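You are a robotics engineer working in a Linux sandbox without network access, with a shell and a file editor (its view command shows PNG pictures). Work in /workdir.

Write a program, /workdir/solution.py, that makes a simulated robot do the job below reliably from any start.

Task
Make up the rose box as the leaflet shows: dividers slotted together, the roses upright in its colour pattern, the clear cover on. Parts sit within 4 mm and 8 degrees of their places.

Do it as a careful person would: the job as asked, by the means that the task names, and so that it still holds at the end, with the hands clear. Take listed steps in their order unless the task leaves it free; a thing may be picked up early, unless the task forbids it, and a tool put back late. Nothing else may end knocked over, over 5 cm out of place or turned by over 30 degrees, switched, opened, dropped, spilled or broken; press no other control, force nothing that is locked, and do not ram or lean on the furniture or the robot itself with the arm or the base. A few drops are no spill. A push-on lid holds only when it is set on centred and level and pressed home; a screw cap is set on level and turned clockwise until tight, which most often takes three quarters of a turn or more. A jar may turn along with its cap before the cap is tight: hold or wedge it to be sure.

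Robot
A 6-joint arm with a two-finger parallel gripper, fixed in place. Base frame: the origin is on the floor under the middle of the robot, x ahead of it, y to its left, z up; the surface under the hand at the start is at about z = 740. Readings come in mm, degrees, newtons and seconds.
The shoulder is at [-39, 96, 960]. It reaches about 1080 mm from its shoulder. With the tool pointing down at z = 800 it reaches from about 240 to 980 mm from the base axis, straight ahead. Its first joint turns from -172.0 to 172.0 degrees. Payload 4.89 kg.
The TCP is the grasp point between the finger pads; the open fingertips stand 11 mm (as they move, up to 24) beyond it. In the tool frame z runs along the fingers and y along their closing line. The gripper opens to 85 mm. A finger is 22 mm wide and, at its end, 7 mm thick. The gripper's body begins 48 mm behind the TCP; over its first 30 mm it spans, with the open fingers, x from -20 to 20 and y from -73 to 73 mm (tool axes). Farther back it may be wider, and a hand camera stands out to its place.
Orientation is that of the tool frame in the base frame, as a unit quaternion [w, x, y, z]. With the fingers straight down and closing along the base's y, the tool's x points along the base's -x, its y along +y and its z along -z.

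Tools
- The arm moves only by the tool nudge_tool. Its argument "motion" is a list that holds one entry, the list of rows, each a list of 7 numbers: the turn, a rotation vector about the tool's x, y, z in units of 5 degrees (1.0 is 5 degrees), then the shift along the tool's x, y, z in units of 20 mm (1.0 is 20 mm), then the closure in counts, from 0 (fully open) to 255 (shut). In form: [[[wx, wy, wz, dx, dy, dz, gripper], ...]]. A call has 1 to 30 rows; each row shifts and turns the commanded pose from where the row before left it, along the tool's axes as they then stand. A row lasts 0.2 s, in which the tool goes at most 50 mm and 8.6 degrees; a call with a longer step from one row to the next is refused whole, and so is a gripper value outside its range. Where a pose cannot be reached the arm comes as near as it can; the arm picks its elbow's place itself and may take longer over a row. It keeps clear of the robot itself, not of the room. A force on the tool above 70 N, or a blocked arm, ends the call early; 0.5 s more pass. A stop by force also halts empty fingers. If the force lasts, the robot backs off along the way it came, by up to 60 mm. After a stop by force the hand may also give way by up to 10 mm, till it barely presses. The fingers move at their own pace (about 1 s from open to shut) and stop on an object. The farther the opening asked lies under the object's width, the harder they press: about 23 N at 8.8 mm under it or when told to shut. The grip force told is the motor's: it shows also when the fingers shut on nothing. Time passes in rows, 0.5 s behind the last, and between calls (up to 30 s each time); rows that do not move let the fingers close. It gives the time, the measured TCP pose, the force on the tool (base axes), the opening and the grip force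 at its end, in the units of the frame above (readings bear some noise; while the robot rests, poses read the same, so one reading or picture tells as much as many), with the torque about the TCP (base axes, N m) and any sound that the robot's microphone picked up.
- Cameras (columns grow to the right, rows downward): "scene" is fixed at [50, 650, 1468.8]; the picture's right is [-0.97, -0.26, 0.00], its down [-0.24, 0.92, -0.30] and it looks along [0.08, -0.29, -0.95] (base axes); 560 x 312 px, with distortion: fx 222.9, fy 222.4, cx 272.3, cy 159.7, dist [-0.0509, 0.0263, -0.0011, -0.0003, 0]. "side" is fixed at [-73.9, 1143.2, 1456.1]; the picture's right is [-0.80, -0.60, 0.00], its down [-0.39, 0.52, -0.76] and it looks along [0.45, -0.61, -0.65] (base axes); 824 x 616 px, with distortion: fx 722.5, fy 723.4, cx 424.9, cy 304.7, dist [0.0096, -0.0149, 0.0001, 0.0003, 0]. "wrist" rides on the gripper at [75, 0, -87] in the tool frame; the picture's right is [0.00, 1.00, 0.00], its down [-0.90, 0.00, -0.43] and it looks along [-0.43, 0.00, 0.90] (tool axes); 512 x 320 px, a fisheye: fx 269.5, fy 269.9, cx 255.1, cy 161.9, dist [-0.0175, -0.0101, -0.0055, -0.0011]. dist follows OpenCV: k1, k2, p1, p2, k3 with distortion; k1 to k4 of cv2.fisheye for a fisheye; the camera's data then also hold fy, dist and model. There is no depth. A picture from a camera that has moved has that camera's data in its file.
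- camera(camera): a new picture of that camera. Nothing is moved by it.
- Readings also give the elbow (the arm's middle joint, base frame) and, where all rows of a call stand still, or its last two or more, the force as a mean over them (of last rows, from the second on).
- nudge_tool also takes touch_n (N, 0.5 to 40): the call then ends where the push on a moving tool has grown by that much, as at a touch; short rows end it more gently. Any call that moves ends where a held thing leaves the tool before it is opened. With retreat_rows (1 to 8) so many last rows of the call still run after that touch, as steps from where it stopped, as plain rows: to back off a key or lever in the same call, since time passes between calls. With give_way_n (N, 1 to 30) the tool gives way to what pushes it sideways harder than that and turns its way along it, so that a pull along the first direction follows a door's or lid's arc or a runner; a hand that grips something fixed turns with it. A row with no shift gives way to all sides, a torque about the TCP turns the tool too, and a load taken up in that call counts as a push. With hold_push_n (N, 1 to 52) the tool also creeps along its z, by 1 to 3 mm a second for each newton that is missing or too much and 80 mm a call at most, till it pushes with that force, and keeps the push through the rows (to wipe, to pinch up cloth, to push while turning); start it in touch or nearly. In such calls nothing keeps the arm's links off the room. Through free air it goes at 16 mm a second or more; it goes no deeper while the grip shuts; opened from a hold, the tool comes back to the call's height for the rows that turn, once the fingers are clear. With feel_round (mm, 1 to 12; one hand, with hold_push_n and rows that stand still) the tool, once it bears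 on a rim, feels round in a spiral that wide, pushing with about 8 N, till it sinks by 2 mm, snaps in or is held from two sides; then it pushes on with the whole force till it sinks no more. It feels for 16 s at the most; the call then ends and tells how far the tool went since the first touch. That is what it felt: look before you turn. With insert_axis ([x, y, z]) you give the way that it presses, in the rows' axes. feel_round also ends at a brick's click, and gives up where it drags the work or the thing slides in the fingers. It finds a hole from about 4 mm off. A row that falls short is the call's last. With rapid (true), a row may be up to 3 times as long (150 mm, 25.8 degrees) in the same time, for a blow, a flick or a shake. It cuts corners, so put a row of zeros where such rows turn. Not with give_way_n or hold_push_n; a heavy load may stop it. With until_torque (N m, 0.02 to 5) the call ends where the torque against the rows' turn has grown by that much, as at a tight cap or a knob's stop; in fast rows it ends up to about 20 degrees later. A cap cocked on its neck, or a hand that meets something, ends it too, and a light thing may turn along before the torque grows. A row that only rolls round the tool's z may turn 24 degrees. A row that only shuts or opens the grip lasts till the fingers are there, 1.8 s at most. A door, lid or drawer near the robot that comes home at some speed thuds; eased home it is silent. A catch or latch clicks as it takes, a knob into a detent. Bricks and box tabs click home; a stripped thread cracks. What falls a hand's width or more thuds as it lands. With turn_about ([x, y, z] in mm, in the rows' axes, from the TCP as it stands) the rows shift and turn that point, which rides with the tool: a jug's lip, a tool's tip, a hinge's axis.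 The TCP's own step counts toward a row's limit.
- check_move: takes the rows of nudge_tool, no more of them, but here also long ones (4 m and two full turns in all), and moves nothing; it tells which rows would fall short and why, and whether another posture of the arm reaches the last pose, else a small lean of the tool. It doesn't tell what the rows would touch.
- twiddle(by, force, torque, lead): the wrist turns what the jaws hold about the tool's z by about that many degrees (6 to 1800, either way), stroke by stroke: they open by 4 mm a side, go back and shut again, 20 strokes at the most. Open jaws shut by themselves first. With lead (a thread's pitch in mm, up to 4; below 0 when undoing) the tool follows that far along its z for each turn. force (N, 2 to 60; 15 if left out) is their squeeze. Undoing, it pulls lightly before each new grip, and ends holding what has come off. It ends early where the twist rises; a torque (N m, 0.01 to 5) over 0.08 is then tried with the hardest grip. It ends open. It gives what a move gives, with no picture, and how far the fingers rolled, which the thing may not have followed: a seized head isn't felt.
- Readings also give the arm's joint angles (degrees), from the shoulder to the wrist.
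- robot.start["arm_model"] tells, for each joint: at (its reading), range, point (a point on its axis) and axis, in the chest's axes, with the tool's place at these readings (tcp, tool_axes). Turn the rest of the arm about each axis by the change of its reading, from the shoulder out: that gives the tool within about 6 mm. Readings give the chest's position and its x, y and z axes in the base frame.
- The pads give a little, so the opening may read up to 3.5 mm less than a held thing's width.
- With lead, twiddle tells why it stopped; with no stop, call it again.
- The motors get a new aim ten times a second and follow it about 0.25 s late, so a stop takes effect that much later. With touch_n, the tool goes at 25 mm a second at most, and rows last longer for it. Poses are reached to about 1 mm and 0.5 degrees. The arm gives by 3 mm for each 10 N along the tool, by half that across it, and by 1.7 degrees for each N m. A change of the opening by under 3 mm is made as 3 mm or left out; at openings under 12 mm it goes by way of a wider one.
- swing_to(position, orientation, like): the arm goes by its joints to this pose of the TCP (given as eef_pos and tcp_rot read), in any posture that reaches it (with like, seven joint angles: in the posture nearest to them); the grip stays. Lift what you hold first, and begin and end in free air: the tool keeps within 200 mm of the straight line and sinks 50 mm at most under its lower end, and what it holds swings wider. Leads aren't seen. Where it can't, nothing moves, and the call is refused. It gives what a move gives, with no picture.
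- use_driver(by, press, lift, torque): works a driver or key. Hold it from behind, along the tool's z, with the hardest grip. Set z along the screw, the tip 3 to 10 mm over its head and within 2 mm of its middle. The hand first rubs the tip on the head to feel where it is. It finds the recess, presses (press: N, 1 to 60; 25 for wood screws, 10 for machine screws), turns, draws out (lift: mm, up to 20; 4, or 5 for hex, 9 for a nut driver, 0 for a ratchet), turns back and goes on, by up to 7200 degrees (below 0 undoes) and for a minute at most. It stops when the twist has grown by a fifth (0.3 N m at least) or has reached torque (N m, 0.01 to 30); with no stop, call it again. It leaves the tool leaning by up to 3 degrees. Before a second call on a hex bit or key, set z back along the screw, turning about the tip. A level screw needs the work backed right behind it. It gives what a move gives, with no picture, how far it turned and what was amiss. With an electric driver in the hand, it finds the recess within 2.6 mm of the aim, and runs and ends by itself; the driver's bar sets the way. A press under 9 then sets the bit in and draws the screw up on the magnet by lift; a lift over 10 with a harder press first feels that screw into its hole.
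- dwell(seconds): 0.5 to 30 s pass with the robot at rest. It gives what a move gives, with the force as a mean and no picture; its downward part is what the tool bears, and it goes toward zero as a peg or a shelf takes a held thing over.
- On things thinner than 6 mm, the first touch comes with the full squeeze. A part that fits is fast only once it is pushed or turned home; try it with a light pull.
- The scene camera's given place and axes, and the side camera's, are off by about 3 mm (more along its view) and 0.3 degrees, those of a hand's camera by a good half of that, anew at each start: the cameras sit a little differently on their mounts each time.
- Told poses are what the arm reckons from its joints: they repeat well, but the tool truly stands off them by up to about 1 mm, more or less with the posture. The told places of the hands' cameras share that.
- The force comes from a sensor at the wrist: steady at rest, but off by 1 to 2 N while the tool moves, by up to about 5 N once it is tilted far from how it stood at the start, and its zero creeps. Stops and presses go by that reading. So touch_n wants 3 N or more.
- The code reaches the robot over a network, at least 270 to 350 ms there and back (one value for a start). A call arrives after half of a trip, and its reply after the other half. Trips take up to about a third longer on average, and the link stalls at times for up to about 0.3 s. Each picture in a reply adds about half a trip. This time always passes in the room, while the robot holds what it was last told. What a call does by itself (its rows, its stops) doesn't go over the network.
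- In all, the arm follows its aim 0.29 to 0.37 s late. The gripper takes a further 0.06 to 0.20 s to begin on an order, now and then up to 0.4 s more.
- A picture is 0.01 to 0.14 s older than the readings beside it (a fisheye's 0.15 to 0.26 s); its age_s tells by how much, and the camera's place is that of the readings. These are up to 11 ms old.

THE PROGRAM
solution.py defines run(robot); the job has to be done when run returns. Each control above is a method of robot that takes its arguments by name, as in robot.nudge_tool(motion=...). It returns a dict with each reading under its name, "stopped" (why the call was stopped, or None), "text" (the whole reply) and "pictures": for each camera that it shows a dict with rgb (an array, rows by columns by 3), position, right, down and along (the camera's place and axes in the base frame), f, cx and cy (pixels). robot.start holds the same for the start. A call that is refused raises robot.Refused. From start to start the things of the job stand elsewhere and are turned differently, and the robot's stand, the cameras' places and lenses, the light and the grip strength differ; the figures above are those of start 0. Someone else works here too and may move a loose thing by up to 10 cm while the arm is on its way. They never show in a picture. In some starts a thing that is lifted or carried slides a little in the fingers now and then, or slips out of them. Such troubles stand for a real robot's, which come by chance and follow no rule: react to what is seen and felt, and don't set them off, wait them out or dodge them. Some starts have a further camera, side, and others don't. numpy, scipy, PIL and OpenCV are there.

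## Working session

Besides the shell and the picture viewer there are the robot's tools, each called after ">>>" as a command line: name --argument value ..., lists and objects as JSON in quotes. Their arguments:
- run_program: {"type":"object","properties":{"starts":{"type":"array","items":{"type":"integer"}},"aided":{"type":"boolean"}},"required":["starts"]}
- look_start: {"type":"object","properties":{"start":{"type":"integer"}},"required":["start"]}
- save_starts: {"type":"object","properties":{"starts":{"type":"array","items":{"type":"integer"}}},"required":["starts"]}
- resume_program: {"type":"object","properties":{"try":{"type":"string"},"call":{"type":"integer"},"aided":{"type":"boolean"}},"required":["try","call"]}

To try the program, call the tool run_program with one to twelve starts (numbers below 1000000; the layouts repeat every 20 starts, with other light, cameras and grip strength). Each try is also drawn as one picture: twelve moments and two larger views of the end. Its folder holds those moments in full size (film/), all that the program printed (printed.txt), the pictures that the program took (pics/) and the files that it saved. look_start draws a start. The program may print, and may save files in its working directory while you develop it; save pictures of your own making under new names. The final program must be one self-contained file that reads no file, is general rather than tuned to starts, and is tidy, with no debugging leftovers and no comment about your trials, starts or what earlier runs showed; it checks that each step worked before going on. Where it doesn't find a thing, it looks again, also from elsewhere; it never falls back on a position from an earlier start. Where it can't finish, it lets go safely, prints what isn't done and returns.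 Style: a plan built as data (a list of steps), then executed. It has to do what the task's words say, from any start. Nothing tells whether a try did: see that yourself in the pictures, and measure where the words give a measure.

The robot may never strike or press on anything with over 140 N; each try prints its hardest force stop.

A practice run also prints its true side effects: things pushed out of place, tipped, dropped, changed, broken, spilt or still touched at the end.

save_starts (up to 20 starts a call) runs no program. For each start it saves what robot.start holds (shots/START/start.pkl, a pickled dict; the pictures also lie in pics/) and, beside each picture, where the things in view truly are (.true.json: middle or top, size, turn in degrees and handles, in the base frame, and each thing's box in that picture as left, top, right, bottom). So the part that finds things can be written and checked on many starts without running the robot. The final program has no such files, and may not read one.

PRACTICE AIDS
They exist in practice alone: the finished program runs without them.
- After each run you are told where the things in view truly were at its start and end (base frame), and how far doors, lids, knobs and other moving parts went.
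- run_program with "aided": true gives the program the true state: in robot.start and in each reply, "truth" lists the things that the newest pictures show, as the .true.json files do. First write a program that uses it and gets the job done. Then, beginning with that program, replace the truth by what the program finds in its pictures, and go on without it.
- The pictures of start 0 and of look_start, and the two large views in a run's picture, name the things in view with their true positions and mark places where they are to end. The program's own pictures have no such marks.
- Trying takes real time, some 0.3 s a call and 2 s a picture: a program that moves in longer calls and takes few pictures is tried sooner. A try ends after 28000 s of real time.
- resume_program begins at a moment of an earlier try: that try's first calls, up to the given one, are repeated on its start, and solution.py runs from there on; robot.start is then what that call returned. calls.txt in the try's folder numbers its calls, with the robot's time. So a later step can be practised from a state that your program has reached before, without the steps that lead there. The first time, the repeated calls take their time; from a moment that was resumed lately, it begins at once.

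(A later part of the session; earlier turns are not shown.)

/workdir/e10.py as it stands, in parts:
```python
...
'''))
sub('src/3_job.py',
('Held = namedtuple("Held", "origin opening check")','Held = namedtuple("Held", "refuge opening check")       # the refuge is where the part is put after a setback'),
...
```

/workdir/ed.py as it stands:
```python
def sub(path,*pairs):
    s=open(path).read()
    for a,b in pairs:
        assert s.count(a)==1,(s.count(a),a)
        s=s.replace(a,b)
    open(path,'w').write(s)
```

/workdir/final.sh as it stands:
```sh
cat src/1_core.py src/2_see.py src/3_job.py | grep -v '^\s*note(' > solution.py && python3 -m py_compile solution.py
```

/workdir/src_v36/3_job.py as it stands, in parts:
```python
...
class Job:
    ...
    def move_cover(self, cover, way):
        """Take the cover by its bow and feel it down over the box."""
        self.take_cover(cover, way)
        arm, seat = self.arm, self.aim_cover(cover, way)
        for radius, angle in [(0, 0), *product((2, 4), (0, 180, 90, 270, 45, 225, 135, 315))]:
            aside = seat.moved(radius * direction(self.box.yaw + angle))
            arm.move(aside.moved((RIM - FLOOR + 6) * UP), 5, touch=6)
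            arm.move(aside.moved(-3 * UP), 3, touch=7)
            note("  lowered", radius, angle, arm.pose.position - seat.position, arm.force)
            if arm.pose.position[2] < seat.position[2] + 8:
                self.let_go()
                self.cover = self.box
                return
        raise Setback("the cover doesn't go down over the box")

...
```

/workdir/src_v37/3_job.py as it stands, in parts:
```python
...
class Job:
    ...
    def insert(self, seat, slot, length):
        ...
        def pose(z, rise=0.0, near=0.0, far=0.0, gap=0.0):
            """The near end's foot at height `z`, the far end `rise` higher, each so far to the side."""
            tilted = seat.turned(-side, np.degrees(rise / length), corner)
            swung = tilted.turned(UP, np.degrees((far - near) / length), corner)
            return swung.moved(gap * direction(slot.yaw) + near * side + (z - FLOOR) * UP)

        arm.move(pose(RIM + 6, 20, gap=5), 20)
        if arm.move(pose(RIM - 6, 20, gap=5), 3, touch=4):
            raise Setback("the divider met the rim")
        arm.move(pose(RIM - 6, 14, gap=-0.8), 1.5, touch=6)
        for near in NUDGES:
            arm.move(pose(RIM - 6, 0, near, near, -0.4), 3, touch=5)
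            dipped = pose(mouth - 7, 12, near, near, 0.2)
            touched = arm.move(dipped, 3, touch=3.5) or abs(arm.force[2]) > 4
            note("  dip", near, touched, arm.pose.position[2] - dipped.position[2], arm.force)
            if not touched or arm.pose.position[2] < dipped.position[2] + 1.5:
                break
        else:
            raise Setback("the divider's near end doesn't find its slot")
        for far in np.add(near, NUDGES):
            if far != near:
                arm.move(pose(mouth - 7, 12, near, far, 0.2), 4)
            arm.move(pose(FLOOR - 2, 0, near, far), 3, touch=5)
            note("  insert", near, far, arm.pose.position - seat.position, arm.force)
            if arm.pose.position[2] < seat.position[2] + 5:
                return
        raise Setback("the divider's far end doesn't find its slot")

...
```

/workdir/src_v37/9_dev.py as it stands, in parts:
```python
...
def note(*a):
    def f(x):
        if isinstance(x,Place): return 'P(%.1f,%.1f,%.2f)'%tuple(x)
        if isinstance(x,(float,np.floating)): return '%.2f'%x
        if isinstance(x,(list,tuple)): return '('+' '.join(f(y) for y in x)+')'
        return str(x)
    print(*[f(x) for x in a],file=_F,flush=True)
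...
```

```bash
cd /workdir && python3 - <<'E'
from ed import sub
sub('src/3_job.py',('dipped = pose(mouth - 7, 12, near, near, 0.2)','dipped = pose(mouth - 7, 10, near, near, 0.2)'),('dipped.position[2] + 1.5','dipped.position[2] + 2'))
E
awk '/STEP slot in a short divider \(173.00 -58/{c++} c>=1' runs/044_start295/dev.txt | grep -v "blobs\|  box" | awk '/held P/{p=1} p' | head -32 | cut -c1-190; echo; awk '/held P/{n++} n>=3' runs/031_start249/dev.txt | grep -v "blobs\|  box" | head -36 | cut -c1-170
```

```text
  held P(582.3,662.1,89.85) P(581.8,665.3,89.72)
   #257 t 530.90 [582.3, 665.1, 848.6] F [0.6, -0.6, 0.7] M [0.08, 0.07, 0.03] w 2.80 39.90   
   #258 t 532.60 [582.3, 664.8, 836.9] F [0.1, -0.7, 0.8] M [0.08, -0.02, 0.01] w 2.80 39.80 {'touch_n': 4}  
   #259 t 534.40 [581.8, 660.3, 835.1] F [0.4, 0.3, 1.1] M [0.04, 0.05, -0.01] w 2.80 40.00 {'touch_n': 6}  
   #260 t 535.90 [581.8, 664.3, 827.9] F [0.0, -0.4, 0.5] M [0.06, -0.01, 0.0] w 2.80 39.20 {'touch_n': 5}  
   #261 t 538.10 [582.5, 662.0, 812.1] F [-0.2, -1.2, 1.1] M [0.15, -0.05, 0.0] w 2.80 39.70 {'touch_n': 3.5}  
  dip 0 False 0.25 [-0.2 -1.2  1.1]
   #262 t 540.20 [582.8, 663.6, 801.9] F [-0.1, -0.9, 1.2] M [0.15, -0.04, 0.02] w 2.80 39.10 {'touch_n': 5} stopped in row 6: the force on the tool changed by as much as was asked; the comm
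  insert 0 0.00 [ 0.32 -1.18  5.31] [-0.1 -0.9  1.2]
   #263 t 541.80 [581.7, 662.1, 811.4] F [0.3, -0.7, 0.5] M [0.08, 0.02, 0.02] w 2.80 39.30   
   #264 t 543.90 [582.6, 662.8, 801.6] F [0.5, -0.7, 1.7] M [0.17, -0.01, -0.02] w 2.80 39.50 {'touch_n': 5} stopped in row 6: the force on the tool changed by as much as was asked; the comm
  insert 0 0.90 [ 0.12 -1.98  5.01] [ 0.5 -0.7  1.7]
   #265 t 545.50 [582.4, 662.7, 811.1] F [0.7, -0.5, 0.3] M [0.06, 0.07, 0.01] w 2.80 39.60   
   #266 t 547.50 [582.5, 664.3, 801.5] F [0.5, -0.8, 2.2] M [0.17, 0.04, 0.01] w 2.80 39.70 {'touch_n': 5} stopped in row 6: the force on the tool changed by as much as was asked; the comman
  insert 0 -0.90 [ 0.02 -0.48  4.91] [ 0.5 -0.8  2.2]
   #267 picture wrist
  seated in P(523.9,674.4,179.57)
   #268 t 549.70 [582.5, 664.4, 801.5] F [0.0, -0.2, 0.1] M [0.02, -0.02, 0.0] w 16.00 0.10   
   #269 t 551.40 [582.4, 664.2, 841.3] F [-0.2, 0.1, -0.3] M [-0.02, -0.06, 0.02] w 16.00 0.00   
   #270 t 553.10 [581.9, 674.4, 844.2] F [-0.3, -0.1, 0.4] M [0.0, -0.08, 0.02] w 0.00 35.90   
   #271 t 555.90 [582.3, 674.4, 811.7] F [0.0, -0.1, 1.2] M [0.03, -0.01, 0.02] w 0.00 34.80 {'touch_n': 6} stopped in row 8: the force on the tool changed by as much as was asked; the comma
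  pressed -0.52
   #272 t 557.20 [581.9, 674.0, 841.8] F [-0.2, -0.1, 0.5] M [0.0, -0.06, 0.0] w 0.00 36.50   
STEP slot in a short divider (173.00 58.00 0)
   #273 t 559.60 [484.1, 720.9, 900.4] F [0.4, 0.3, -0.6] M [-0.03, 0.04, 0.0] w 84.80 0.00   
   #274 picture wrist
   #275 t 563.50 [213.0, 691.0, 911.2] F [0.1, 0.0, 0.1] M [0.01, -0.01, 0.01] w 84.80 0.10   
   #276 picture wrist
   #277 t 565.40 [215.3, 716.5, 910.1] F [0.1, -0.9, 0.2] M [0.14, -0.03, 0.01] w 84.80 0.10   
   #278 picture wrist
divider P(240.9,715.9,-0.11)
  free (101.00 P(369.3,563.8,344.56))

  held P(513.7,423.9,-0.21) P(514.3,423.4,-0.16)
   #85 t 158.40 [517.6, 424.1, 849.4] F [-0.8, 0.1, -0.7] M [-0.03, -0.14, 0.01] w 2.90 28.70   
   #86 t 160.10 [518.1, 424.8, 836.8] F [-0.4, 0.5, -1.0] M [-0.08, -0.07, 0.01] w 2.90 28.90 {'touch_n': 4}  
   #87 t 161.80 [514.2, 424.2, 834.6] F [0.3, 0.4, -0.9] M [-0.07, -0.1, 0.02] w 2.90 28.40 {'touch_n': 6}  
   #88 t 163.40 [518.1, 424.0, 828.7] F [-0.6, 0.3, -0.6] M [-0.06, -0.1, 0.02] w 2.90 28.80 {'touch_n': 5}  
   #89 t 165.60 [516.1, 423.8, 811.1] F [-0.5, 0.4, -0.6] M [-0.05, -0.08, 0.0] w 2.90 28.90 {'touch_n': 3.5}  
   #90 t 167.90 [517.7, 423.6, 797.1] F [0.0, 0.5, -1.0] M [-0.08, -0.01, 0.02] w 2.90 28.60 {'touch_n': 5} stopped in row 6: the force on the tool changed by as much as 
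  insert 0 0.00 [-0.67 -0.56  0.53] [ 0.   0.5 -1. ]
   #91 picture wrist
  seated in P(525.2,424.6,89.46)
   #92 t 170.10 [517.5, 423.7, 797.2] F [-0.6, 0.7, -1.1] M [-0.1, -0.1, 0.01] w 16.00 0.10   
   #93 t 171.60 [517.3, 423.6, 836.7] F [-0.3, 0.9, -1.0] M [-0.14, -0.04, 0.01] w 16.00 0.10   
   #94 t 173.40 [524.9, 423.7, 844.6] F [-0.6, 0.6, -1.4] M [-0.11, -0.1, 0.0] w 0.00 26.80   
   #95 t 176.10 [525.2, 424.1, 811.6] F [-0.5, 0.2, 0.2] M [-0.03, -0.04, 0.0] w 0.00 27.70 {'touch_n': 6} stopped in row 8: the force on the tool changed by as much as w
  pressed -0.62
   #96 t 177.40 [525.2, 424.1, 841.7] F [0.1, 0.6, -1.2] M [-0.11, 0.01, 0.0] w 0.00 28.00   
STEP slot in a short divider (173.00 -58.00 0)
   #97 t 179.50 [571.1, 383.3, 899.7] F [-0.5, 0.0, -1.0] M [-0.01, -0.06, 0.0] w 85.10 0.10   
   #98 picture wrist
   #99 t 183.40 [590.5, 685.6, 909.0] F [-0.4, 0.1, -0.6] M [-0.01, -0.06, 0.01] w 85.10 0.00   
   #100 picture wrist
   #101 t 185.50 [565.4, 684.5, 909.2] F [0.0, 0.0, -1.2] M [-0.01, 0.02, 0.01] w 85.10 0.10   
   #102 picture wrist
divider P(566.1,709.5,89.67)
   #103 t 188.00 [565.7, 703.8, 823.1] F [0.9, 0.6, -0.7] M [-0.08, 0.13, 0.01] w 15.60 0.10   
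   #104 t 190.30 [566.4, 703.0, 792.6] F [0.2, 0.3, -0.5] M [-0.06, 0.03, 0.01] w 15.60 0.00 {'touch_n': 4}  
   #105 t 191.90 [566.2, 703.0, 792.7] F [-0.3, 0.2, -0.8] M [-0.06, 0.02, 0.06] w 2.90 28.60   
   #106 t 194.00 [566.1, 703.0, 792.7] F [-0.9, 0.4, -0.4] M [-0.05, -0.03, 0.05] w 2.90 28.70   
   #107 t 195.80 [566.1, 703.0, 827.8] F [0.3, 0.4, -1.3] M [-0.07, 0.04, 0.0] w 2.90 28.90   
   #108 t 199.70 [524.8, 359.3, 862.3] F [-0.1, 0.5, -0.7] M [-0.08, -0.03, 0.02] w 2.90 29.40   
   #109 t 203.80 [506.5, 365.8, 862.4] F [0.4, 0.8, -0.2] M [-0.11, 0.05, 0.01] w 2.90 28.60   
   #110 picture wrist
  held P(513.0,365.9,-0.12) P(513.6,365.8,-0.33)
   #111 t 205.60 [517.3, 366.6, 851.1] F [-0.2, 0.1, -1.3] M [-0.03, -0.06, 0.0] w 2.90 28.80   
   #112 t 207.60 [517.0, 366.5, 838.5] F [-0.2, 0.1, -0.5] M [-0.02, -0.04, 0.01] w 2.90 28.80 {'touch_n': 4}  
   #113 t 209.30 [513.1, 366.0, 836.1] F [0.4, 0.1, -0.7] M [-0.05, -0.05, 0.02] w 2.90 28.60 {'touch_n': 6}  
```

```bash
cd /workdir && python3 - <<'E'
from ed import sub
sub('src/3_job.py',('''            if arm.pose.position[2] < seat.position[2] + 5:
                return
''','''            if arm.pose.position[2] < seat.position[2] + 8:
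                return
'''))
E
sh final.sh && python3 unused.py; awk 'length>120' solution.py; rm -rf src_v37; cp -r src src_v37; cp solution.py final_v37.py; diff final_v36.py solution.py | grep '^[<>]' | cut -c1-130 | head -120; grep -c "note(" solution.py
```

```text
unused ['run']
[]
< def fit_cover(views, guess):
<     """The pose of the middle of the cover's top, within some mm of a guess, or None."""
<     images = [np.where(view.clear > view.outline(guess, BOW_BLOCK), yellowness(view), np.nan) for view in views]
<     values, support = fit_bands(views, images, lambda v: ribbon_bands(guess.varied(v)), np.zeros(6), RIBBON,
<                                 (6, 3, 2), [4, 4, 4, 2, 2, 2])
<     return guess.varied(values) if min(support[:2].sum(), support[2:4].sum()) >= 6 else None
> def fit_cover(views, *guesses):
>     """The pose of the middle of the cover's top that the ribbon bears out best, near one of the guesses; or None."""
>     def fit(guess):
>         images = [np.where(view.clear > view.outline(guess, BOW_BLOCK), yellowness(view), np.nan) for view in views]
>         values, support = fit_bands(views, images, lambda v: ribbon_bands(guess.varied(v)), np.zeros(6), RIBBON,
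>                                     (6, 3, 2), [4, 4, 4, 2, 2, 2])
>         return support.sum() * (min(support[:2].sum(), support[2:4].sum()) >= 6), guess.varied(values)
> 
>     support, pose = max(map(fit, guesses), key=itemgetter(0))
>     return pose if support else None
< Held = namedtuple("Held", "origin opening check")
> Held = namedtuple("Held", "refuge opening check")       # the refuge is where the part is put after a setback
<         self.rack_grasp = None          # the pose in which the latest divider was picked up
<         """Put back what the hand still holds and get it clear, up to the height `z`."""
>         """Put down what the hand still holds and get it clear, up to the height `z`."""
<                     arm.travel(arm.within_reach(self.held.origin.moved(65 * UP)), COVER_TRAVEL, 25)
<                     arm.move(self.held.origin, 4, touch=5)
>                     arm.travel(arm.within_reach(self.held.refuge.moved(65 * UP)), COVER_TRAVEL, 25)
>                     arm.move(self.held.refuge, 4, touch=5)
<             self.take_divider(divider_pose(slot(), length, top + proud))
<             self.held = self.held._replace(origin=self.rack_grasp)
>             self.take_divider(slot(), length, top + proud)
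<     def take_divider(self, grasp):
<         arm = self.arm
>     def place_to_stand(self, plate, grasp, obstacles):
>         """A free place for a plate that is held at `grasp`, and the pose that stands it there."""
>         arm, place = self.arm, self.free_place(plate.length, obstacles)
>         along = (grasp.position - plate.pose.position) @ plate.pose.axes[:, 0]
>         standing = [place.shifted(by=by).pose(MAT + DIVIDER_HEIGHT / 2) for by in (0, 180)]
>         goals = [grasp.along_with(plate.pose, pose.varied([0, 0, 0, 0, -along / 40, 0])) for pose in standing]
>         return place, arm.within_reach(max(goals, key=lambda goal: (arm.reaches(goal), -abs(arm.posture(goal)[1]))))
> 
>     def take_divider(self, place, length, top, lean=0.0):
>         """Take an upright divider. Its refuge is the bare mat if there is room, as the rack's slots are narrow."""
>         arm, grasp, obstacles = self.arm, divider_pose(place, length, top, lean), self.obstacles()
>         _, refuge = self.place_to_stand(Plate(place.pose(top - DIVIDER_HEIGHT / 2), length), grasp, obstacles)
>         if clearances(refuge, (16,), obstacles).min() > 2:
>             self.held = self.held._replace(refuge=refuge.moved(-8 * UP))
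<         self.take_divider(divider_pose(place, length, top, lean))
<         grasp = self.rack_grasp = arm.pose
>         self.take_divider(place, length, top, lean)
>         grasp = arm.pose
<             if not arm.move(pose(mouth - 7, 10, near, near, 0.2), 3, touch=3.5) and abs(arm.force[2]) < 4:
>             dipped = pose(mouth - 7, 10, near, near, 0.2)
>             touched = arm.move(dipped, 3, touch=3.5) or abs(arm.force[2]) > 4
>             if not touched or arm.pose.position[2] < dipped.position[2] + 2:
<             if arm.pose.position[2] < seat.position[2] + 5:
>             if arm.pose.position[2] < seat.position[2] + 8:
<     def best_grasp(self, options, obstacles):
<         """Of the options (cost, pose, opening, ...), a cheap and new one that leaves the hand room; or None."""
>     def best_grasp(self, options, obstacles, shut=WIDEST):
>         """Of the options (cost, pose, opening, ...), a cheap and new one, or None.
> 
>         It leaves the hand room, and the fingers catch nothing else while they close to `shut`.
>         """
<                 if room > 2.5 and cost < best[0] and clearances(before, (opening,), obstacles).min() > 2.5:
>                 if (room > 2.5 and cost < best[0] and clearances(before, (opening,), obstacles).min() > 2.5
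>                         and clearances(pose, (opening, *np.arange(opening - 7, shut, -7)), obstacles).min() > 1):
<         return self.best_grasp(options, obstacles + [level_obstacle(MAT), Obstacle(self.box, RIM_HALF, 0, FLOOR)])
>         ground = [level_obstacle(MAT), Obstacle(self.box, RIM_HALF, 0, FLOOR)]
>         return self.best_grasp(options, obstacles + ground, DIVIDER_THICKNESS)
<         place = self.free_place(plate.length, obstacles + self.obstacles())
<         along = (grasp.position - tipped.position) @ tipped.axes[:, 0]
<         standing = [place.shifted(by=by).pose(MAT + DIVIDER_HEIGHT / 2) for by in (0, 180)]
<         goals = [grasp.along_with(tipped, pose.varied([0, 0, 0, 0, -along / 40, 0])) for pose in standing]
<         goal = arm.within_reach(max(goals, key=lambda goal: (arm.reaches(goal), -abs(arm.posture(goal)[1]))))
>         place, goal = self.place_to_stand(plate._replace(pose=tipped), grasp, obstacles + self.obstacles())
<         return self.best_grasp(options, obstacles) if abs(slope) < 50 else None
>         return self.best_grasp(options, obstacles, DIVIDER_HEIGHT - 6) if abs(slope) < 50 else None
<             raise Setback("the fallen rose can't be got at")
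>             raise Setback("the rose can't be got at")
<             if rose.tilt > 22 or rose.colour != colour:
>             if rose.tilt > 22 or rose.colour != colour or not self.move_rose(rose, cell):
<             else:
<                 self.move_rose(rose, cell)
>         """Bring an upright rose into a cell. Tells whether there was a way to."""
<             raise Setback("there is no way to grip the rose")
>             return False
>         return True
<         """The pose of the cover's top, seen from two sides, or None."""
>         """The pose of the cover's top, seen from three sides, or None."""
<         views = [self.look_at(guess.at(z=SURVEY - 20), self.arm.outward(guess) + by, 70) for by in (90, -90)]
>         views = [self.look_at(guess.at(z=SURVEY - 20), self.arm.outward(guess) + by, 70) for by in (90, 0, -90)]
<         cover = rough and fit_cover(views, rough)
>         cover = rough and fit_cover(views, rough, rough.level)
<             if arm.pose.position[2] < seat.position[2] + 8:
>             short = arm.pose.position[2] - seat.position[2]
>             if short < 8:
>             if short < (RIM - FLOOR) / 2 - 4:       # past the rim, so it hangs askew
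>                 break
0
```

>>> run_program --starts '[301,302,303,304,306,307,309,312,313,315,318,319]'

```text
start 301: the program ran to its end; ended at 808 s after 468 calls; force stops 0; side effects: none; picture: runs/045_start301/film.png
truly, at the start (base frame, mm): long divider middle [713.0, 373.0, 766.0], turned -45.0 degrees; long divider middle [731.0, 392.0, 766.0], turned -45.0 degrees; short divider middle [658.0, 318.0, 766.0], turned -45.0 degrees; short divider middle [676.0, 337.0, 766.0], turned -45.0 degrees; short divider middle [694.0, 355.0, 766.0], turned -45.0 degrees; red paper rose middle [554.0, 170.0, 777.0], turned -45.0 degrees; pink paper rose middle [598.0, 302.0, 777.0], turned -45.0 degrees; pink paper rose middle [510.0, 302.0, 777.0], turned -45.0 degrees; red paper rose middle [790.0, -23.0, 777.0], turned 130.0 degrees; pink paper rose middle [615.0, 197.0, 777.0], turned -46.0 degrees; white paper rose middle [510.0, 214.0, 777.0], turned -45.0 degrees; white paper rose middle [554.0, 346.0, 777.0], turned -45.0 degrees; pink paper rose middle [598.0, 127.0, 777.0], turned -45.0 degrees; red paper rose middle [641.0, 258.0, 777.0], turned -45.0 degrees; pink paper rose middle [554.0, 258.0, 777.0], turned -45.0 degrees; pink paper rose middle [450.0, 255.0, 777.0], turned 145.0 degrees
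truly, at the end (base frame, mm): long divider middle [867.0, 127.0, 771.0], turned -45.0 degrees; long divider middle [826.0, 86.0, 771.0], turned -45.0 degrees; short divider middle [806.0, 148.0, 771.0], turned 45.0 degrees; short divider middle [888.0, 67.0, 771.0], turned 45.0 degrees; short divider middle [847.0, 107.0, 771.0], turned 45.0 degrees; red paper rose middle [743.0, 127.0, 782.0], turned -15.0 degrees; pink paper rose middle [866.0, 168.0, 782.0], turned 0.0 degrees; pink paper rose middle [785.0, 170.0, 782.0], turned -120.0 degrees; red paper rose middle [949.0, 87.0, 782.0], turned 159.0 degrees; pink paper rose middle [907.0, 126.0, 782.0], turned -16.0 degrees; white paper rose middle [867.0, 85.0, 782.0], turned 0.0 degrees; white paper rose middle [825.0, 128.0, 782.0], turned -90.0 degrees; pink paper rose middle [907.0, 47.0, 782.0], turned -90.0 degrees; red paper rose middle [824.0, 209.0, 782.0], turned -29.0 degrees; pink paper rose middle [826.0, 45.0, 782.0], turned 0.0 degrees; pink paper rose middle [784.0, 86.0, 782.0], turned 160.0 degrees

start 302: the program ran to its end; ended at 792 s after 463 calls; force stops 0; side effects: none; picture: runs/045_start302/film.png
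truly, at the start (base frame, mm): long divider middle [568.0, 710.0, 766.0], turned -90.0 degrees; long divider middle [594.0, 710.0, 766.0], turned -90.0 degrees; short divider middle [490.0, 710.0, 766.0], turned -90.0 degrees; short divider middle [516.0, 710.0, 766.0], turned -90.0 degrees; short divider middle [542.0, 710.0, 766.0], turned -90.0 degrees; red paper rose middle [302.0, 527.0, 777.0], turned 176.0 degrees; pink paper rose middle [436.0, 741.0, 777.0], turned -90.0 degrees; pink paper rose middle [374.0, 803.0, 777.0], turned -90.0 degrees; red paper rose middle [304.0, 325.0, 777.0], turned -29.0 degrees; pink paper rose middle [374.0, 679.0, 777.0], turned -90.0 degrees; white paper rose middle [312.0, 741.0, 777.0], turned -90.0 degrees; white paper rose middle [436.0, 803.0, 777.0], turned -90.0 degrees; pink paper rose middle [282.0, 434.0, 777.0], turned -143.0 degrees; red paper rose middle [436.0, 679.0, 777.0], turned -90.0 degrees; pink paper rose middle [374.0, 741.0, 777.0], turned -90.0 degrees; pink paper rose middle [312.0, 803.0, 777.0], turned -90.0 degrees
truly, at the end (base frame, mm): long divider middle [503.0, 425.0, 771.0], turned -90.0 degrees; long divider middle [445.0, 425.0, 771.0], turned -90.0 degrees; short divider middle [474.0, 483.0, 771.0], turned -180.0 degrees; short divider middle [475.0, 367.0, 771.0], turned -180.0 degrees; short divider middle [475.0, 425.0, 771.0], turned 180.0 degrees; red paper rose middle [416.0, 338.0, 782.0], turned 115.0 degrees; pink paper rose middle [533.0, 454.0, 782.0], turned -135.0 degrees; pink paper rose middle [475.0, 512.0, 782.0], turned -45.0 degrees; red paper rose middle [531.0, 337.0, 782.0], turned -89.0 degrees; pink paper rose middle [475.0, 338.0, 782.0], turned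 -45.0 degrees; white paper rose middle [473.0, 396.0, 782.0], turned -135.0 degrees; white paper rose middle [474.0, 454.0, 782.0], turned -45.0 degrees; pink paper rose middle [533.0, 396.0, 782.0], turned 158.0 degrees; red paper rose middle [417.0, 512.0, 782.0], turned -60.0 degrees; pink paper rose middle [416.0, 395.0, 782.0], turned -150.0 degrees; pink paper rose middle [416.0, 454.0, 782.0], turned -165.0 degrees

start 303: the program ran to its end; ended at 1089 s after 610 calls; force stops 0; side effects: none; picture: runs/045_start303/film.png
truly, at the start (base frame, mm): long divider middle [518.0, 710.0, 766.0], turned -90.0 degrees; long divider middle [544.0, 710.0, 766.0], turned -90.0 degrees; short divider middle [440.0, 710.0, 766.0], turned -90.0 degrees; short divider middle [466.0, 710.0, 766.0], turned -90.0 degrees; short divider middle [492.0, 710.0, 766.0], turned -90.0 degrees; red paper rose middle [262.0, 679.0, 777.0], turned -90.0 degrees; pink paper rose middle [386.0, 741.0, 777.0], turned -90.0 degrees; pink paper rose middle [326.0, 828.0, 777.0], turned 9.0 degrees; red paper rose middle [386.0, 617.0, 777.0], turned -90.0 degrees; pink paper rose middle [324.0, 679.0, 777.0], turned -90.0 degrees; white paper rose middle [262.0, 741.0, 777.0], turned -90.0 degrees; white paper rose middle [386.0, 803.0, 777.0], turned -90.0 degrees; pink paper rose middle [253.0, 518.0, 777.0], turned 40.0 degrees; red paper rose middle [386.0, 679.0, 777.0], turned -90.0 degrees; pink paper rose middle [324.0, 741.0, 777.0], turned -90.0 degrees; pink paper rose middle [262.0, 803.0, 777.0], turned -90.0 degrees
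truly, at the end (base frame, mm): long divider middle [453.0, 425.0, 771.0], turned -90.0 degrees; long divider middle [395.0, 425.0, 771.0], turned -90.0 degrees; short divider middle [424.0, 367.0, 771.0], turned -180.0 degrees; short divider middle [425.0, 483.0, 771.0], turned 180.0 degrees; short divider middle [425.0, 425.0, 771.0], turned -180.0 degrees; red paper rose middle [367.0, 513.0, 782.0], turned -76.0 degrees; pink paper rose middle [483.0, 455.0, 782.0], turned -135.0 degrees; pink paper rose middle [367.0, 455.0, 782.0], turned -71.0 degrees; red paper rose middle [483.0, 339.0, 782.0], turned -150.0 degrees; pink paper rose middle [424.0, 339.0, 782.0], turned -45.0 degrees; white paper rose middle [425.0, 397.0, 782.0], turned -45.0 degrees; white paper rose middle [424.0, 456.0, 782.0], turned -105.0 degrees; pink paper rose middle [484.0, 397.0, 782.0], turned -18.0 degrees; red paper rose middle [483.0, 513.0, 782.0], turned -60.0 degrees; pink paper rose middle [366.0, 398.0, 782.0], turned -165.0 degrees; pink paper rose middle [424.0, 514.0, 782.0], turned -75.0 degrees
slot in a short divider: stopped in row 4: the held thing left the tool
set a pink rose: the fingers met something on the way down

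start 304: the program ran to its end; ended at 905 s after 523 calls; force stops 0; side effects: none; picture: runs/045_start304/film.png
truly, at the start (base frame, mm): long divider middle [518.0, 710.0, 766.0], turned -90.0 degrees; long divider middle [544.0, 710.0, 766.0], turned -90.0 degrees; short divider middle [440.0, 710.0, 766.0], turned -90.0 degrees; short divider middle [466.0, 710.0, 766.0], turned -90.0 degrees; short divider middle [492.0, 710.0, 766.0], turned -90.0 degrees; red paper rose middle [262.0, 679.0, 777.0], turned -90.0 degrees; pink paper rose middle [386.0, 741.0, 777.0], turned -90.0 degrees; pink paper rose middle [324.0, 803.0, 777.0], turned -90.0 degrees; red paper rose middle [254.0, 432.0, 777.0], turned 100.0 degrees; pink paper rose middle [324.0, 679.0, 777.0], turned -90.0 degrees; white paper rose middle [262.0, 741.0, 777.0], turned -90.0 degrees; white paper rose middle [386.0, 803.0, 777.0], turned -90.0 degrees; pink paper rose middle [262.0, 617.0, 777.0], turned -90.0 degrees; red paper rose middle [386.0, 679.0, 777.0], turned -90.0 degrees; pink paper rose middle [324.0, 741.0, 777.0], turned -90.0 degrees; pink paper rose middle [262.0, 803.0, 777.0], turned -90.0 degrees
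truly, at the end (base frame, mm): long divider middle [452.0, 424.0, 771.0], turned -90.0 degrees; long divider middle [394.0, 424.0, 771.0], turned -90.0 degrees; short divider middle [424.0, 482.0, 771.0], turned 180.0 degrees; short divider middle [424.0, 367.0, 771.0], turned -180.0 degrees; short divider middle [424.0, 425.0, 771.0], turned 180.0 degrees; red paper rose middle [365.0, 512.0, 782.0], turned -75.0 degrees; pink paper rose middle [481.0, 454.0, 782.0], turned -135.0 degrees; pink paper rose middle [424.0, 511.0, 782.0], turned -45.0 degrees; red paper rose middle [482.0, 338.0, 782.0], turned 41.0 degrees; pink paper rose middle [423.0, 337.0, 782.0], turned -45.0 degrees; white paper rose middle [424.0, 396.0, 782.0], turned -45.0 degrees; white paper rose middle [423.0, 453.0, 782.0], turned -45.0 degrees; pink paper rose middle [481.0, 395.0, 782.0], turned -164.0 degrees; red paper rose middle [482.0, 512.0, 782.0], turned -60.0 degrees; pink paper rose middle [365.0, 396.0, 782.0], turned -165.0 degrees; pink paper rose middle [366.0, 453.0, 782.0], turned -165.0 degrees
set a red rose: the part isn't in the fingers

start 306: the program ran to its end; ended at 825 s after 478 calls; force stops 0; side effects: none; picture: runs/045_start306/film.png
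truly, at the start (base frame, mm): long divider middle [818.0, -190.0, 766.0], turned -90.0 degrees; long divider middle [844.0, -190.0, 766.0], turned -90.0 degrees; short divider middle [740.0, -190.0, 766.0], turned -90.0 degrees; short divider middle [766.0, -190.0, 766.0], turned -90.0 degrees; short divider middle [792.0, -190.0, 766.0], turned -90.0 degrees; red paper rose middle [587.0, -385.0, 777.0], turned 84.0 degrees; pink paper rose middle [686.0, -159.0, 777.0], turned -90.0 degrees; pink paper rose middle [624.0, -97.0, 777.0], turned -90.0 degrees; red paper rose middle [567.0, -554.0, 777.0], turned 157.0 degrees; pink paper rose middle [624.0, -221.0, 777.0], turned -90.0 degrees; white paper rose middle [558.0, -179.0, 777.0], turned -60.0 degrees; white paper rose middle [686.0, -97.0, 777.0], turned -90.0 degrees; pink paper rose middle [553.0, -262.0, 777.0], turned 147.0 degrees; red paper rose middle [686.0, -221.0, 777.0], turned -90.0 degrees; pink paper rose middle [624.0, -159.0, 777.0], turned -90.0 degrees; pink paper rose middle [549.0, -71.0, 777.0], turned -23.0 degrees
truly, at the end (base frame, mm): long divider middle [752.0, -473.0, 771.0], turned -90.0 degrees; long divider middle [694.0, -474.0, 771.0], turned -90.0 degrees; short divider middle [724.0, -416.0, 771.0], turned 0.0 degrees; short divider middle [724.0, -531.0, 771.0], turned 0.0 degrees; short divider middle [724.0, -473.0, 771.0], turned 0.0 degrees; red paper rose middle [781.0, -559.0, 782.0], turned 68.0 degrees; pink paper rose middle [666.0, -502.0, 782.0], turned -45.0 degrees; pink paper rose middle [724.0, -385.0, 782.0], turned -165.0 degrees; red paper rose middle [666.0, -560.0, 782.0], turned -159.0 degrees; pink paper rose middle [781.0, -444.0,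 782.0], turned -63.0 degrees; white paper rose middle [724.0, -502.0, 782.0], turned -30.0 degrees; white paper rose middle [724.0, -443.0, 782.0], turned -135.0 degrees; pink paper rose middle [724.0, -558.0, 782.0], turned 45.0 degrees; red paper rose middle [665.0, -386.0, 782.0], turned -75.0 degrees; pink paper rose middle [782.0, -502.0, 782.0], turned -45.0 degrees; pink paper rose middle [665.0, -444.0, 782.0], turned -10.0 degrees

start 307: the program ran to its end; ended at 1411 s after 741 calls; force stops 0; side effects: none; picture: runs/045_start307/film.png
truly, at the start (base frame, mm): long divider middle [518.0, 710.0, 766.0], turned -90.0 degrees; long divider middle [544.0, 710.0, 766.0], turned -90.0 degrees; short divider middle [440.0, 710.0, 766.0], turned -90.0 degrees; short divider middle [466.0, 710.0, 766.0], turned -90.0 degrees; short divider middle [492.0, 710.0, 766.0], turned -90.0 degrees; red paper rose middle [274.0, 460.0, 777.0], turned -140.0 degrees; pink paper rose middle [386.0, 741.0, 777.0], turned -90.0 degrees; pink paper rose middle [236.0, 549.0, 777.0], turned -55.0 degrees; red paper rose middle [386.0, 617.0, 777.0], turned -90.0 degrees; pink paper rose middle [308.0, 678.0, 777.0], turned 163.0 degrees; white paper rose middle [262.0, 741.0, 777.0], turned -90.0 degrees; white paper rose middle [386.0, 803.0, 777.0], turned -90.0 degrees; pink paper rose middle [262.0, 617.0, 777.0], turned -90.0 degrees; red paper rose middle [386.0, 679.0, 777.0], turned -90.0 degrees; pink paper rose middle [324.0, 741.0, 777.0], turned -90.0 degrees; pink paper rose middle [262.0, 803.0, 777.0], turned -90.0 degrees
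truly, at the end (base frame, mm): long divider middle [452.0, 426.0, 771.0], turned -90.0 degrees; long divider middle [394.0, 426.0, 771.0], turned -90.0 degrees; short divider middle [424.0, 368.0, 771.0], turned -180.0 degrees; short divider middle [423.0, 484.0, 771.0], turned 180.0 degrees; short divider middle [424.0, 426.0, 771.0], turned 180.0 degrees; red paper rose middle [481.0, 340.0, 782.0], turned 162.0 degrees; pink paper rose middle [365.0, 397.0, 782.0], turned -135.0 degrees; pink paper rose middle [481.0, 397.0, 782.0], turned -132.0 degrees; red paper rose middle [366.0, 337.0, 782.0], turned -45.0 degrees; pink paper rose middle [480.0, 455.0, 782.0], turned 88.0 degrees; white paper rose middle [424.0, 396.0, 782.0], turned -45.0 degrees; white paper rose middle [424.0, 455.0, 782.0], turned -75.0 degrees; pink paper rose middle [423.0, 339.0, 782.0], turned -45.0 degrees; red paper rose middle [365.0, 513.0, 782.0], turned -60.0 degrees; pink paper rose middle [424.0, 513.0, 782.0], turned -75.0 degrees; pink paper rose middle [364.0, 455.0, 782.0], turned -165.0 degrees
slot in a short divider: stopped in row 4: the held thing left the tool
slot in a short divider: stopped in row 4: the held thing left the tool
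slot in a short divider: stopped in row 4: the held thing left the tool

start 309: the program ran to its end; ended at 1525 s after 953 calls; force stops 0; side effects: none; picture: runs/045_start309/film.png
truly, at the start (base frame, mm): long divider middle [618.0, 710.0, 766.0], turned -90.0 degrees; long divider middle [644.0, 710.0, 766.0], turned -90.0 degrees; short divider middle [540.0, 710.0, 766.0], turned -90.0 degrees; short divider middle [566.0, 710.0, 766.0], turned -90.0 degrees; short divider middle [592.0, 710.0, 766.0], turned -90.0 degrees; red paper rose middle [357.0, 469.0, 777.0], turned -146.0 degrees; pink paper rose middle [486.0, 741.0, 777.0], turned -90.0 degrees; pink paper rose middle [424.0, 803.0, 777.0], turned -90.0 degrees; red paper rose middle [486.0, 617.0, 777.0], turned -90.0 degrees; pink paper rose middle [376.0, 665.0, 777.0], turned 176.0 degrees; white paper rose middle [362.0, 741.0, 777.0], turned -90.0 degrees; white paper rose middle [486.0, 803.0, 777.0], turned -90.0 degrees; pink paper rose middle [558.0, 880.0, 760.0], turned 177.0 degrees; red paper rose middle [486.0, 679.0, 777.0], turned -90.0 degrees; pink paper rose middle [424.0, 741.0, 777.0], turned -90.0 degrees; pink paper rose middle [362.0, 803.0, 777.0], turned -90.0 degrees
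truly, at the end (base frame, mm): long divider middle [618.0, 710.0, 766.0], turned -90.0 degrees; long divider middle [644.0, 710.0, 766.0], turned -90.0 degrees; short divider middle [540.0, 710.0, 766.0], turned -90.0 degrees; short divider middle [566.0, 710.0, 766.0], turned -90.0 degrees; short divider middle [592.0, 710.0, 766.0], turned -90.0 degrees; red paper rose middle [357.0, 469.0, 777.0], turned -146.0 degrees; pink paper rose middle [486.0, 741.0, 777.0], turned -90.0 degrees; pink paper rose middle [424.0, 803.0, 777.0], turned -90.0 degrees; red paper rose middle [486.0, 617.0, 777.0], turned -90.0 degrees; pink paper rose middle [376.0, 665.0, 777.0], turned 176.0 degrees; white paper rose middle [362.0, 741.0, 777.0], turned -90.0 degrees; white paper rose middle [486.0, 803.0, 777.0], turned -90.0 degrees; pink paper rose middle [558.0, 880.0, 760.0], turned 177.0 degrees; red paper rose middle [486.0, 679.0, 777.0], turned -90.0 degrees; pink paper rose middle [424.0, 741.0, 777.0], turned -90.0 degrees; pink paper rose middle [362.0, 803.0, 777.0], turned -90.0 degrees
slot in a long divider: the part isn't to be seen
slot in a long divider: the part isn't to be seen
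slot in a long divider: the part isn't to be seen
slot in a long divider: the part isn't to be seen
slot in a long divider: the part isn't to be seen
Not done: slot in a long divider; slot in a short divider; clear stray roses; set a white rose; set a pink rose; set a red rose; keep the box open; check a white rose; check a pink rose; check a red rose; put the cover on

start 312: the program ran to its end; ended at 995 s after 569 calls; force stops 0; side effects: none; picture: runs/045_start312/film.png
truly, at the start (base frame, mm): long divider middle [568.0, 710.0, 766.0], turned -90.0 degrees; long divider middle [594.0, 710.0, 766.0], turned -90.0 degrees; short divider middle [490.0, 710.0, 766.0], turned -90.0 degrees; short divider middle [516.0, 710.0, 766.0], turned -90.0 degrees; short divider middle [542.0, 710.0, 766.0], turned -90.0 degrees; red paper rose middle [312.0, 679.0, 777.0], turned -90.0 degrees; pink paper rose middle [436.0, 741.0, 777.0], turned -90.0 degrees; pink paper rose middle [373.0, 753.0, 777.0], turned -89.0 degrees; red paper rose middle [436.0, 617.0, 777.0], turned -90.0 degrees; pink paper rose middle [374.0, 679.0, 777.0], turned -90.0 degrees; white paper rose middle [312.0, 741.0, 777.0], turned -90.0 degrees; white paper rose middle [436.0, 803.0, 777.0], turned -90.0 degrees; pink paper rose middle [321.0, 530.0, 777.0], turned 89.0 degrees; red paper rose middle [510.0, 880.0, 760.0], turned -2.0 degrees; pink paper rose middle [333.0, 446.0, 777.0], turned 161.0 degrees; pink paper rose middle [312.0, 803.0, 777.0], turned -90.0 degrees
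truly, at the end (base frame, mm): long divider middle [502.0, 425.0, 771.0], turned -90.0 degrees; long divider middle [444.0, 425.0, 771.0], turned -90.0 degrees; short divider middle [473.0, 483.0, 771.0], turned 180.0 degrees; short divider middle [473.0, 367.0, 771.0], turned -180.0 degrees; short divider middle [473.0, 425.0, 771.0], turned -180.0 degrees; red paper rose middle [530.0, 513.0, 782.0], turned -75.0 degrees; pink paper rose middle [413.0, 397.0, 782.0], turned -120.0 degrees; pink paper rose middle [472.0, 513.0, 782.0], turned -59.0 degrees; red paper rose middle [530.0, 340.0, 782.0], turned -150.0 degrees; pink paper rose middle [530.0, 456.0, 782.0], turned -165.0 degrees; white paper rose middle [472.0, 398.0, 782.0], turned -150.0 degrees; white paper rose middle [473.0, 455.0, 782.0], turned -63.0 degrees; pink paper rose middle [472.0, 340.0, 782.0], turned 119.0 degrees; red paper rose middle [414.0, 513.0, 782.0], turned 151.0 degrees; pink paper rose middle [530.0, 398.0, 782.0], turned 105.0 degrees; pink paper rose middle [414.0, 455.0, 782.0], turned -165.0 degrees
set a pink rose: the part isn't in the fingers

start 313: the program ran to its end; ended at 924 s after 520 calls; force stops 0; side effects: none; picture: runs/045_start313/film.png
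truly, at the start (base frame, mm): long divider middle [518.0, 710.0, 766.0], turned -90.0 degrees; long divider middle [544.0, 710.0, 766.0], turned -90.0 degrees; short divider middle [440.0, 710.0, 766.0], turned -90.0 degrees; short divider middle [466.0, 710.0, 766.0], turned -90.0 degrees; short divider middle [492.0, 710.0, 766.0], turned -90.0 degrees; red paper rose middle [262.0, 679.0, 777.0], turned -90.0 degrees; pink paper rose middle [386.0, 741.0, 777.0], turned -90.0 degrees; pink paper rose middle [324.0, 803.0, 777.0], turned -90.0 degrees; red paper rose middle [398.0, 667.0, 777.0], turned 161.0 degrees; pink paper rose middle [263.0, 470.0, 777.0], turned -101.0 degrees; white paper rose middle [262.0, 741.0, 777.0], turned -90.0 degrees; white paper rose middle [386.0, 803.0, 777.0], turned -90.0 degrees; pink paper rose middle [241.0, 575.0, 777.0], turned -29.0 degrees; red paper rose middle [249.0, 361.0, 777.0], turned 150.0 degrees; pink paper rose middle [324.0, 741.0, 777.0], turned -90.0 degrees; pink paper rose middle [262.0, 803.0, 777.0], turned -90.0 degrees
truly, at the end (base frame, mm): long divider middle [452.0, 425.0, 771.0], turned -90.0 degrees; long divider middle [394.0, 425.0, 771.0], turned -90.0 degrees; short divider middle [423.0, 483.0, 771.0], turned 180.0 degrees; short divider middle [423.0, 367.0, 771.0], turned 180.0 degrees; short divider middle [423.0, 425.0, 771.0], turned -180.0 degrees; red paper rose middle [363.0, 512.0, 782.0], turned -75.0 degrees; pink paper rose middle [481.0, 455.0, 782.0], turned -137.0 degrees; pink paper rose middle [421.0, 513.0, 782.0], turned -45.0 degrees; red paper rose middle [481.0, 512.0, 782.0], turned -166.0 degrees; pink paper rose middle [478.0, 397.0, 782.0], turned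 -165.0 degrees; white paper rose middle [423.0, 396.0, 782.0], turned -45.0 degrees; white paper rose middle [422.0, 455.0, 782.0], turned -45.0 degrees; pink paper rose middle [422.0, 339.0, 782.0], turned -15.0 degrees; red paper rose middle [480.0, 338.0, 782.0], turned 89.0 degrees; pink paper rose middle [363.0, 396.0, 782.0], turned -165.0 degrees; pink paper rose middle [363.0, 454.0, 782.0], turned -165.0 degrees
set a pink rose: the part isn't in the fingers

start 315: the program ran to its end; ended at 776 s after 466 calls; force stops 0; side effects: none; picture: runs/045_start315/film.png
truly, at the start (base frame, mm): long divider middle [240.0, 768.0, 766.0], turned 0.0 degrees; long divider middle [240.0, 794.0, 766.0], turned 0.0 degrees; short divider middle [240.0, 690.0, 766.0], turned 0.0 degrees; short divider middle [240.0, 716.0, 766.0], turned 0.0 degrees; short divider middle [240.0, 742.0, 766.0], turned 0.0 degrees; red paper rose middle [271.0, 512.0, 777.0], turned 0.0 degrees; pink paper rose middle [209.0, 636.0, 777.0], turned 0.0 degrees; pink paper rose middle [147.0, 574.0, 777.0], turned 0.0 degrees; red paper rose middle [333.0, 636.0, 777.0], turned 0.0 degrees; pink paper rose middle [429.0, 494.0, 777.0], turned -31.0 degrees; white paper rose middle [209.0, 512.0, 777.0], turned 0.0 degrees; white paper rose middle [147.0, 636.0, 777.0], turned 0.0 degrees; pink paper rose middle [345.0, 501.0, 777.0], turned 59.0 degrees; red paper rose middle [271.0, 636.0, 777.0], turned 0.0 degrees; pink paper rose middle [209.0, 574.0, 777.0], turned 0.0 degrees; pink paper rose middle [136.0, 493.0, 777.0], turned -169.0 degrees
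truly, at the end (base frame, mm): long divider middle [525.0, 703.0, 771.0], turned 0.0 degrees; long divider middle [525.0, 645.0, 771.0], turned 0.0 degrees; short divider middle [467.0, 674.0, 771.0], turned 90.0 degrees; short divider middle [583.0, 674.0, 771.0], turned 90.0 degrees; short divider middle [525.0, 674.0, 771.0], turned 90.0 degrees; red paper rose middle [438.0, 615.0, 782.0], turned 15.0 degrees; pink paper rose middle [496.0, 732.0, 782.0], turned 45.0 degrees; pink paper rose middle [438.0, 674.0, 782.0], turned -75.0 degrees; red paper rose middle [613.0, 616.0, 782.0], turned 45.0 degrees; pink paper rose middle [555.0, 732.0, 782.0], turned -2.0 degrees; white paper rose middle [554.0, 674.0, 782.0], turned 45.0 degrees; white paper rose middle [496.0, 674.0, 782.0], turned -45.0 degrees; pink paper rose middle [613.0, 673.0, 782.0], turned -1.0 degrees; red paper rose middle [439.0, 731.0, 782.0], turned 15.0 degrees; pink paper rose middle [555.0, 616.0, 782.0], turned 45.0 degrees; pink paper rose middle [496.0, 616.0, 782.0], turned -154.0 degrees

start 318: the program ran to its end; ended at 780 s after 481 calls; force stops 0; side effects: none; picture: runs/045_start318/film.png
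truly, at the start (base frame, mm): long divider middle [568.0, 660.0, 766.0], turned -90.0 degrees; long divider middle [594.0, 660.0, 766.0], turned -90.0 degrees; short divider middle [490.0, 660.0, 766.0], turned -90.0 degrees; short divider middle [516.0, 660.0, 766.0], turned -90.0 degrees; short divider middle [542.0, 660.0, 766.0], turned -90.0 degrees; red paper rose middle [354.0, 554.0, 777.0], turned -26.0 degrees; pink paper rose middle [436.0, 691.0, 777.0], turned -90.0 degrees; pink paper rose middle [374.0, 753.0, 777.0], turned -90.0 degrees; red paper rose middle [290.0, 566.0, 777.0], turned 179.0 degrees; pink paper rose middle [374.0, 629.0, 777.0], turned -90.0 degrees; white paper rose middle [312.0, 691.0, 777.0], turned -90.0 degrees; white paper rose middle [436.0, 753.0, 777.0], turned -90.0 degrees; pink paper rose middle [322.0, 394.0, 777.0], turned -136.0 degrees; red paper rose middle [436.0, 629.0, 777.0], turned -90.0 degrees; pink paper rose middle [310.0, 464.0, 777.0], turned -166.0 degrees; pink paper rose middle [312.0, 753.0, 777.0], turned -90.0 degrees
truly, at the end (base frame, mm): long divider middle [503.0, 374.0, 771.0], turned -90.0 degrees; long divider middle [445.0, 374.0, 771.0], turned -90.0 degrees; short divider middle [474.0, 431.0, 771.0], turned 180.0 degrees; short divider middle [474.0, 316.0, 771.0], turned -180.0 degrees; short divider middle [474.0, 374.0, 771.0], turned -180.0 degrees; red paper rose middle [415.0, 287.0, 782.0], turned -74.0 degrees; pink paper rose middle [415.0, 345.0, 782.0], turned -150.0 degrees; pink paper rose middle [473.0, 461.0, 782.0], turned -45.0 degrees; red paper rose middle [415.0, 461.0, 782.0], turned -165.0 degrees; pink paper rose middle [532.0, 405.0, 782.0], turned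 -135.0 degrees; white paper rose middle [474.0, 346.0, 782.0], turned -165.0 degrees; white paper rose middle [473.0, 404.0, 782.0], turned -45.0 degrees; pink paper rose middle [533.0, 345.0, 782.0], turned 166.0 degrees; red paper rose middle [531.0, 461.0, 782.0], turned -150.0 degrees; pink paper rose middle [474.0, 288.0, 782.0], turned -135.0 degrees; pink paper rose middle [416.0, 404.0, 782.0], turned -165.0 degrees

start 319: the program ran to its end; ended at 771 s after 463 calls; force stops 0; side effects: none; picture: runs/045_start319/film.png
truly, at the start (base frame, mm): long divider middle [713.0, 373.0, 766.0], turned -45.0 degrees; long divider middle [731.0, 392.0, 766.0], turned -45.0 degrees; short divider middle [658.0, 318.0, 766.0], turned -45.0 degrees; short divider middle [676.0, 337.0, 766.0], turned -45.0 degrees; short divider middle [694.0, 355.0, 766.0], turned -45.0 degrees; red paper rose middle [554.0, 170.0, 777.0], turned -45.0 degrees; pink paper rose middle [598.0, 302.0, 777.0], turned -45.0 degrees; pink paper rose middle [510.0, 302.0, 777.0], turned -45.0 degrees; red paper rose middle [685.0, 214.0, 777.0], turned -45.0 degrees; pink paper rose middle [598.0, 214.0, 777.0], turned -45.0 degrees; white paper rose middle [510.0, 214.0, 777.0], turned -45.0 degrees; white paper rose middle [554.0, 346.0, 777.0], turned -45.0 degrees; pink paper rose middle [622.0, 95.0, 777.0], turned -89.0 degrees; red paper rose middle [672.0, 16.0, 777.0], turned 23.0 degrees; pink paper rose middle [658.0, 156.0, 777.0], turned 32.0 degrees; pink paper rose middle [466.0, 258.0, 777.0], turned -45.0 degrees
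truly, at the end (base frame, mm): long divider middle [866.0, 127.0, 771.0], turned -45.0 degrees; long divider middle [825.0, 86.0, 771.0], turned -45.0 degrees; short divider middle [805.0, 148.0, 771.0], turned 45.0 degrees; short divider middle [887.0, 66.0, 771.0], turned 45.0 degrees; short divider middle [845.0, 107.0, 771.0], turned 45.0 degrees; red paper rose middle [743.0, 126.0, 782.0], turned -15.0 degrees; pink paper rose middle [825.0, 46.0, 782.0], turned -30.0 degrees; pink paper rose middle [784.0, 167.0, 782.0], turned -120.0 degrees; red paper rose middle [866.0, 3.0, 782.0], turned -15.0 degrees; pink paper rose middle [866.0, 169.0, 782.0], turned -15.0 degrees; white paper rose middle [866.0, 86.0, 782.0], turned 0.0 degrees; white paper rose middle [825.0, 127.0, 782.0], turned -90.0 degrees; pink paper rose middle [908.0, 45.0, 782.0], turned -150.0 degrees; red paper rose middle [825.0, 209.0, 782.0], turned 66.0 degrees; pink paper rose middle [907.0, 127.0, 782.0], turned 60.0 degrees; pink paper rose middle [783.0, 85.0, 782.0], turned -29.0 degrees
```

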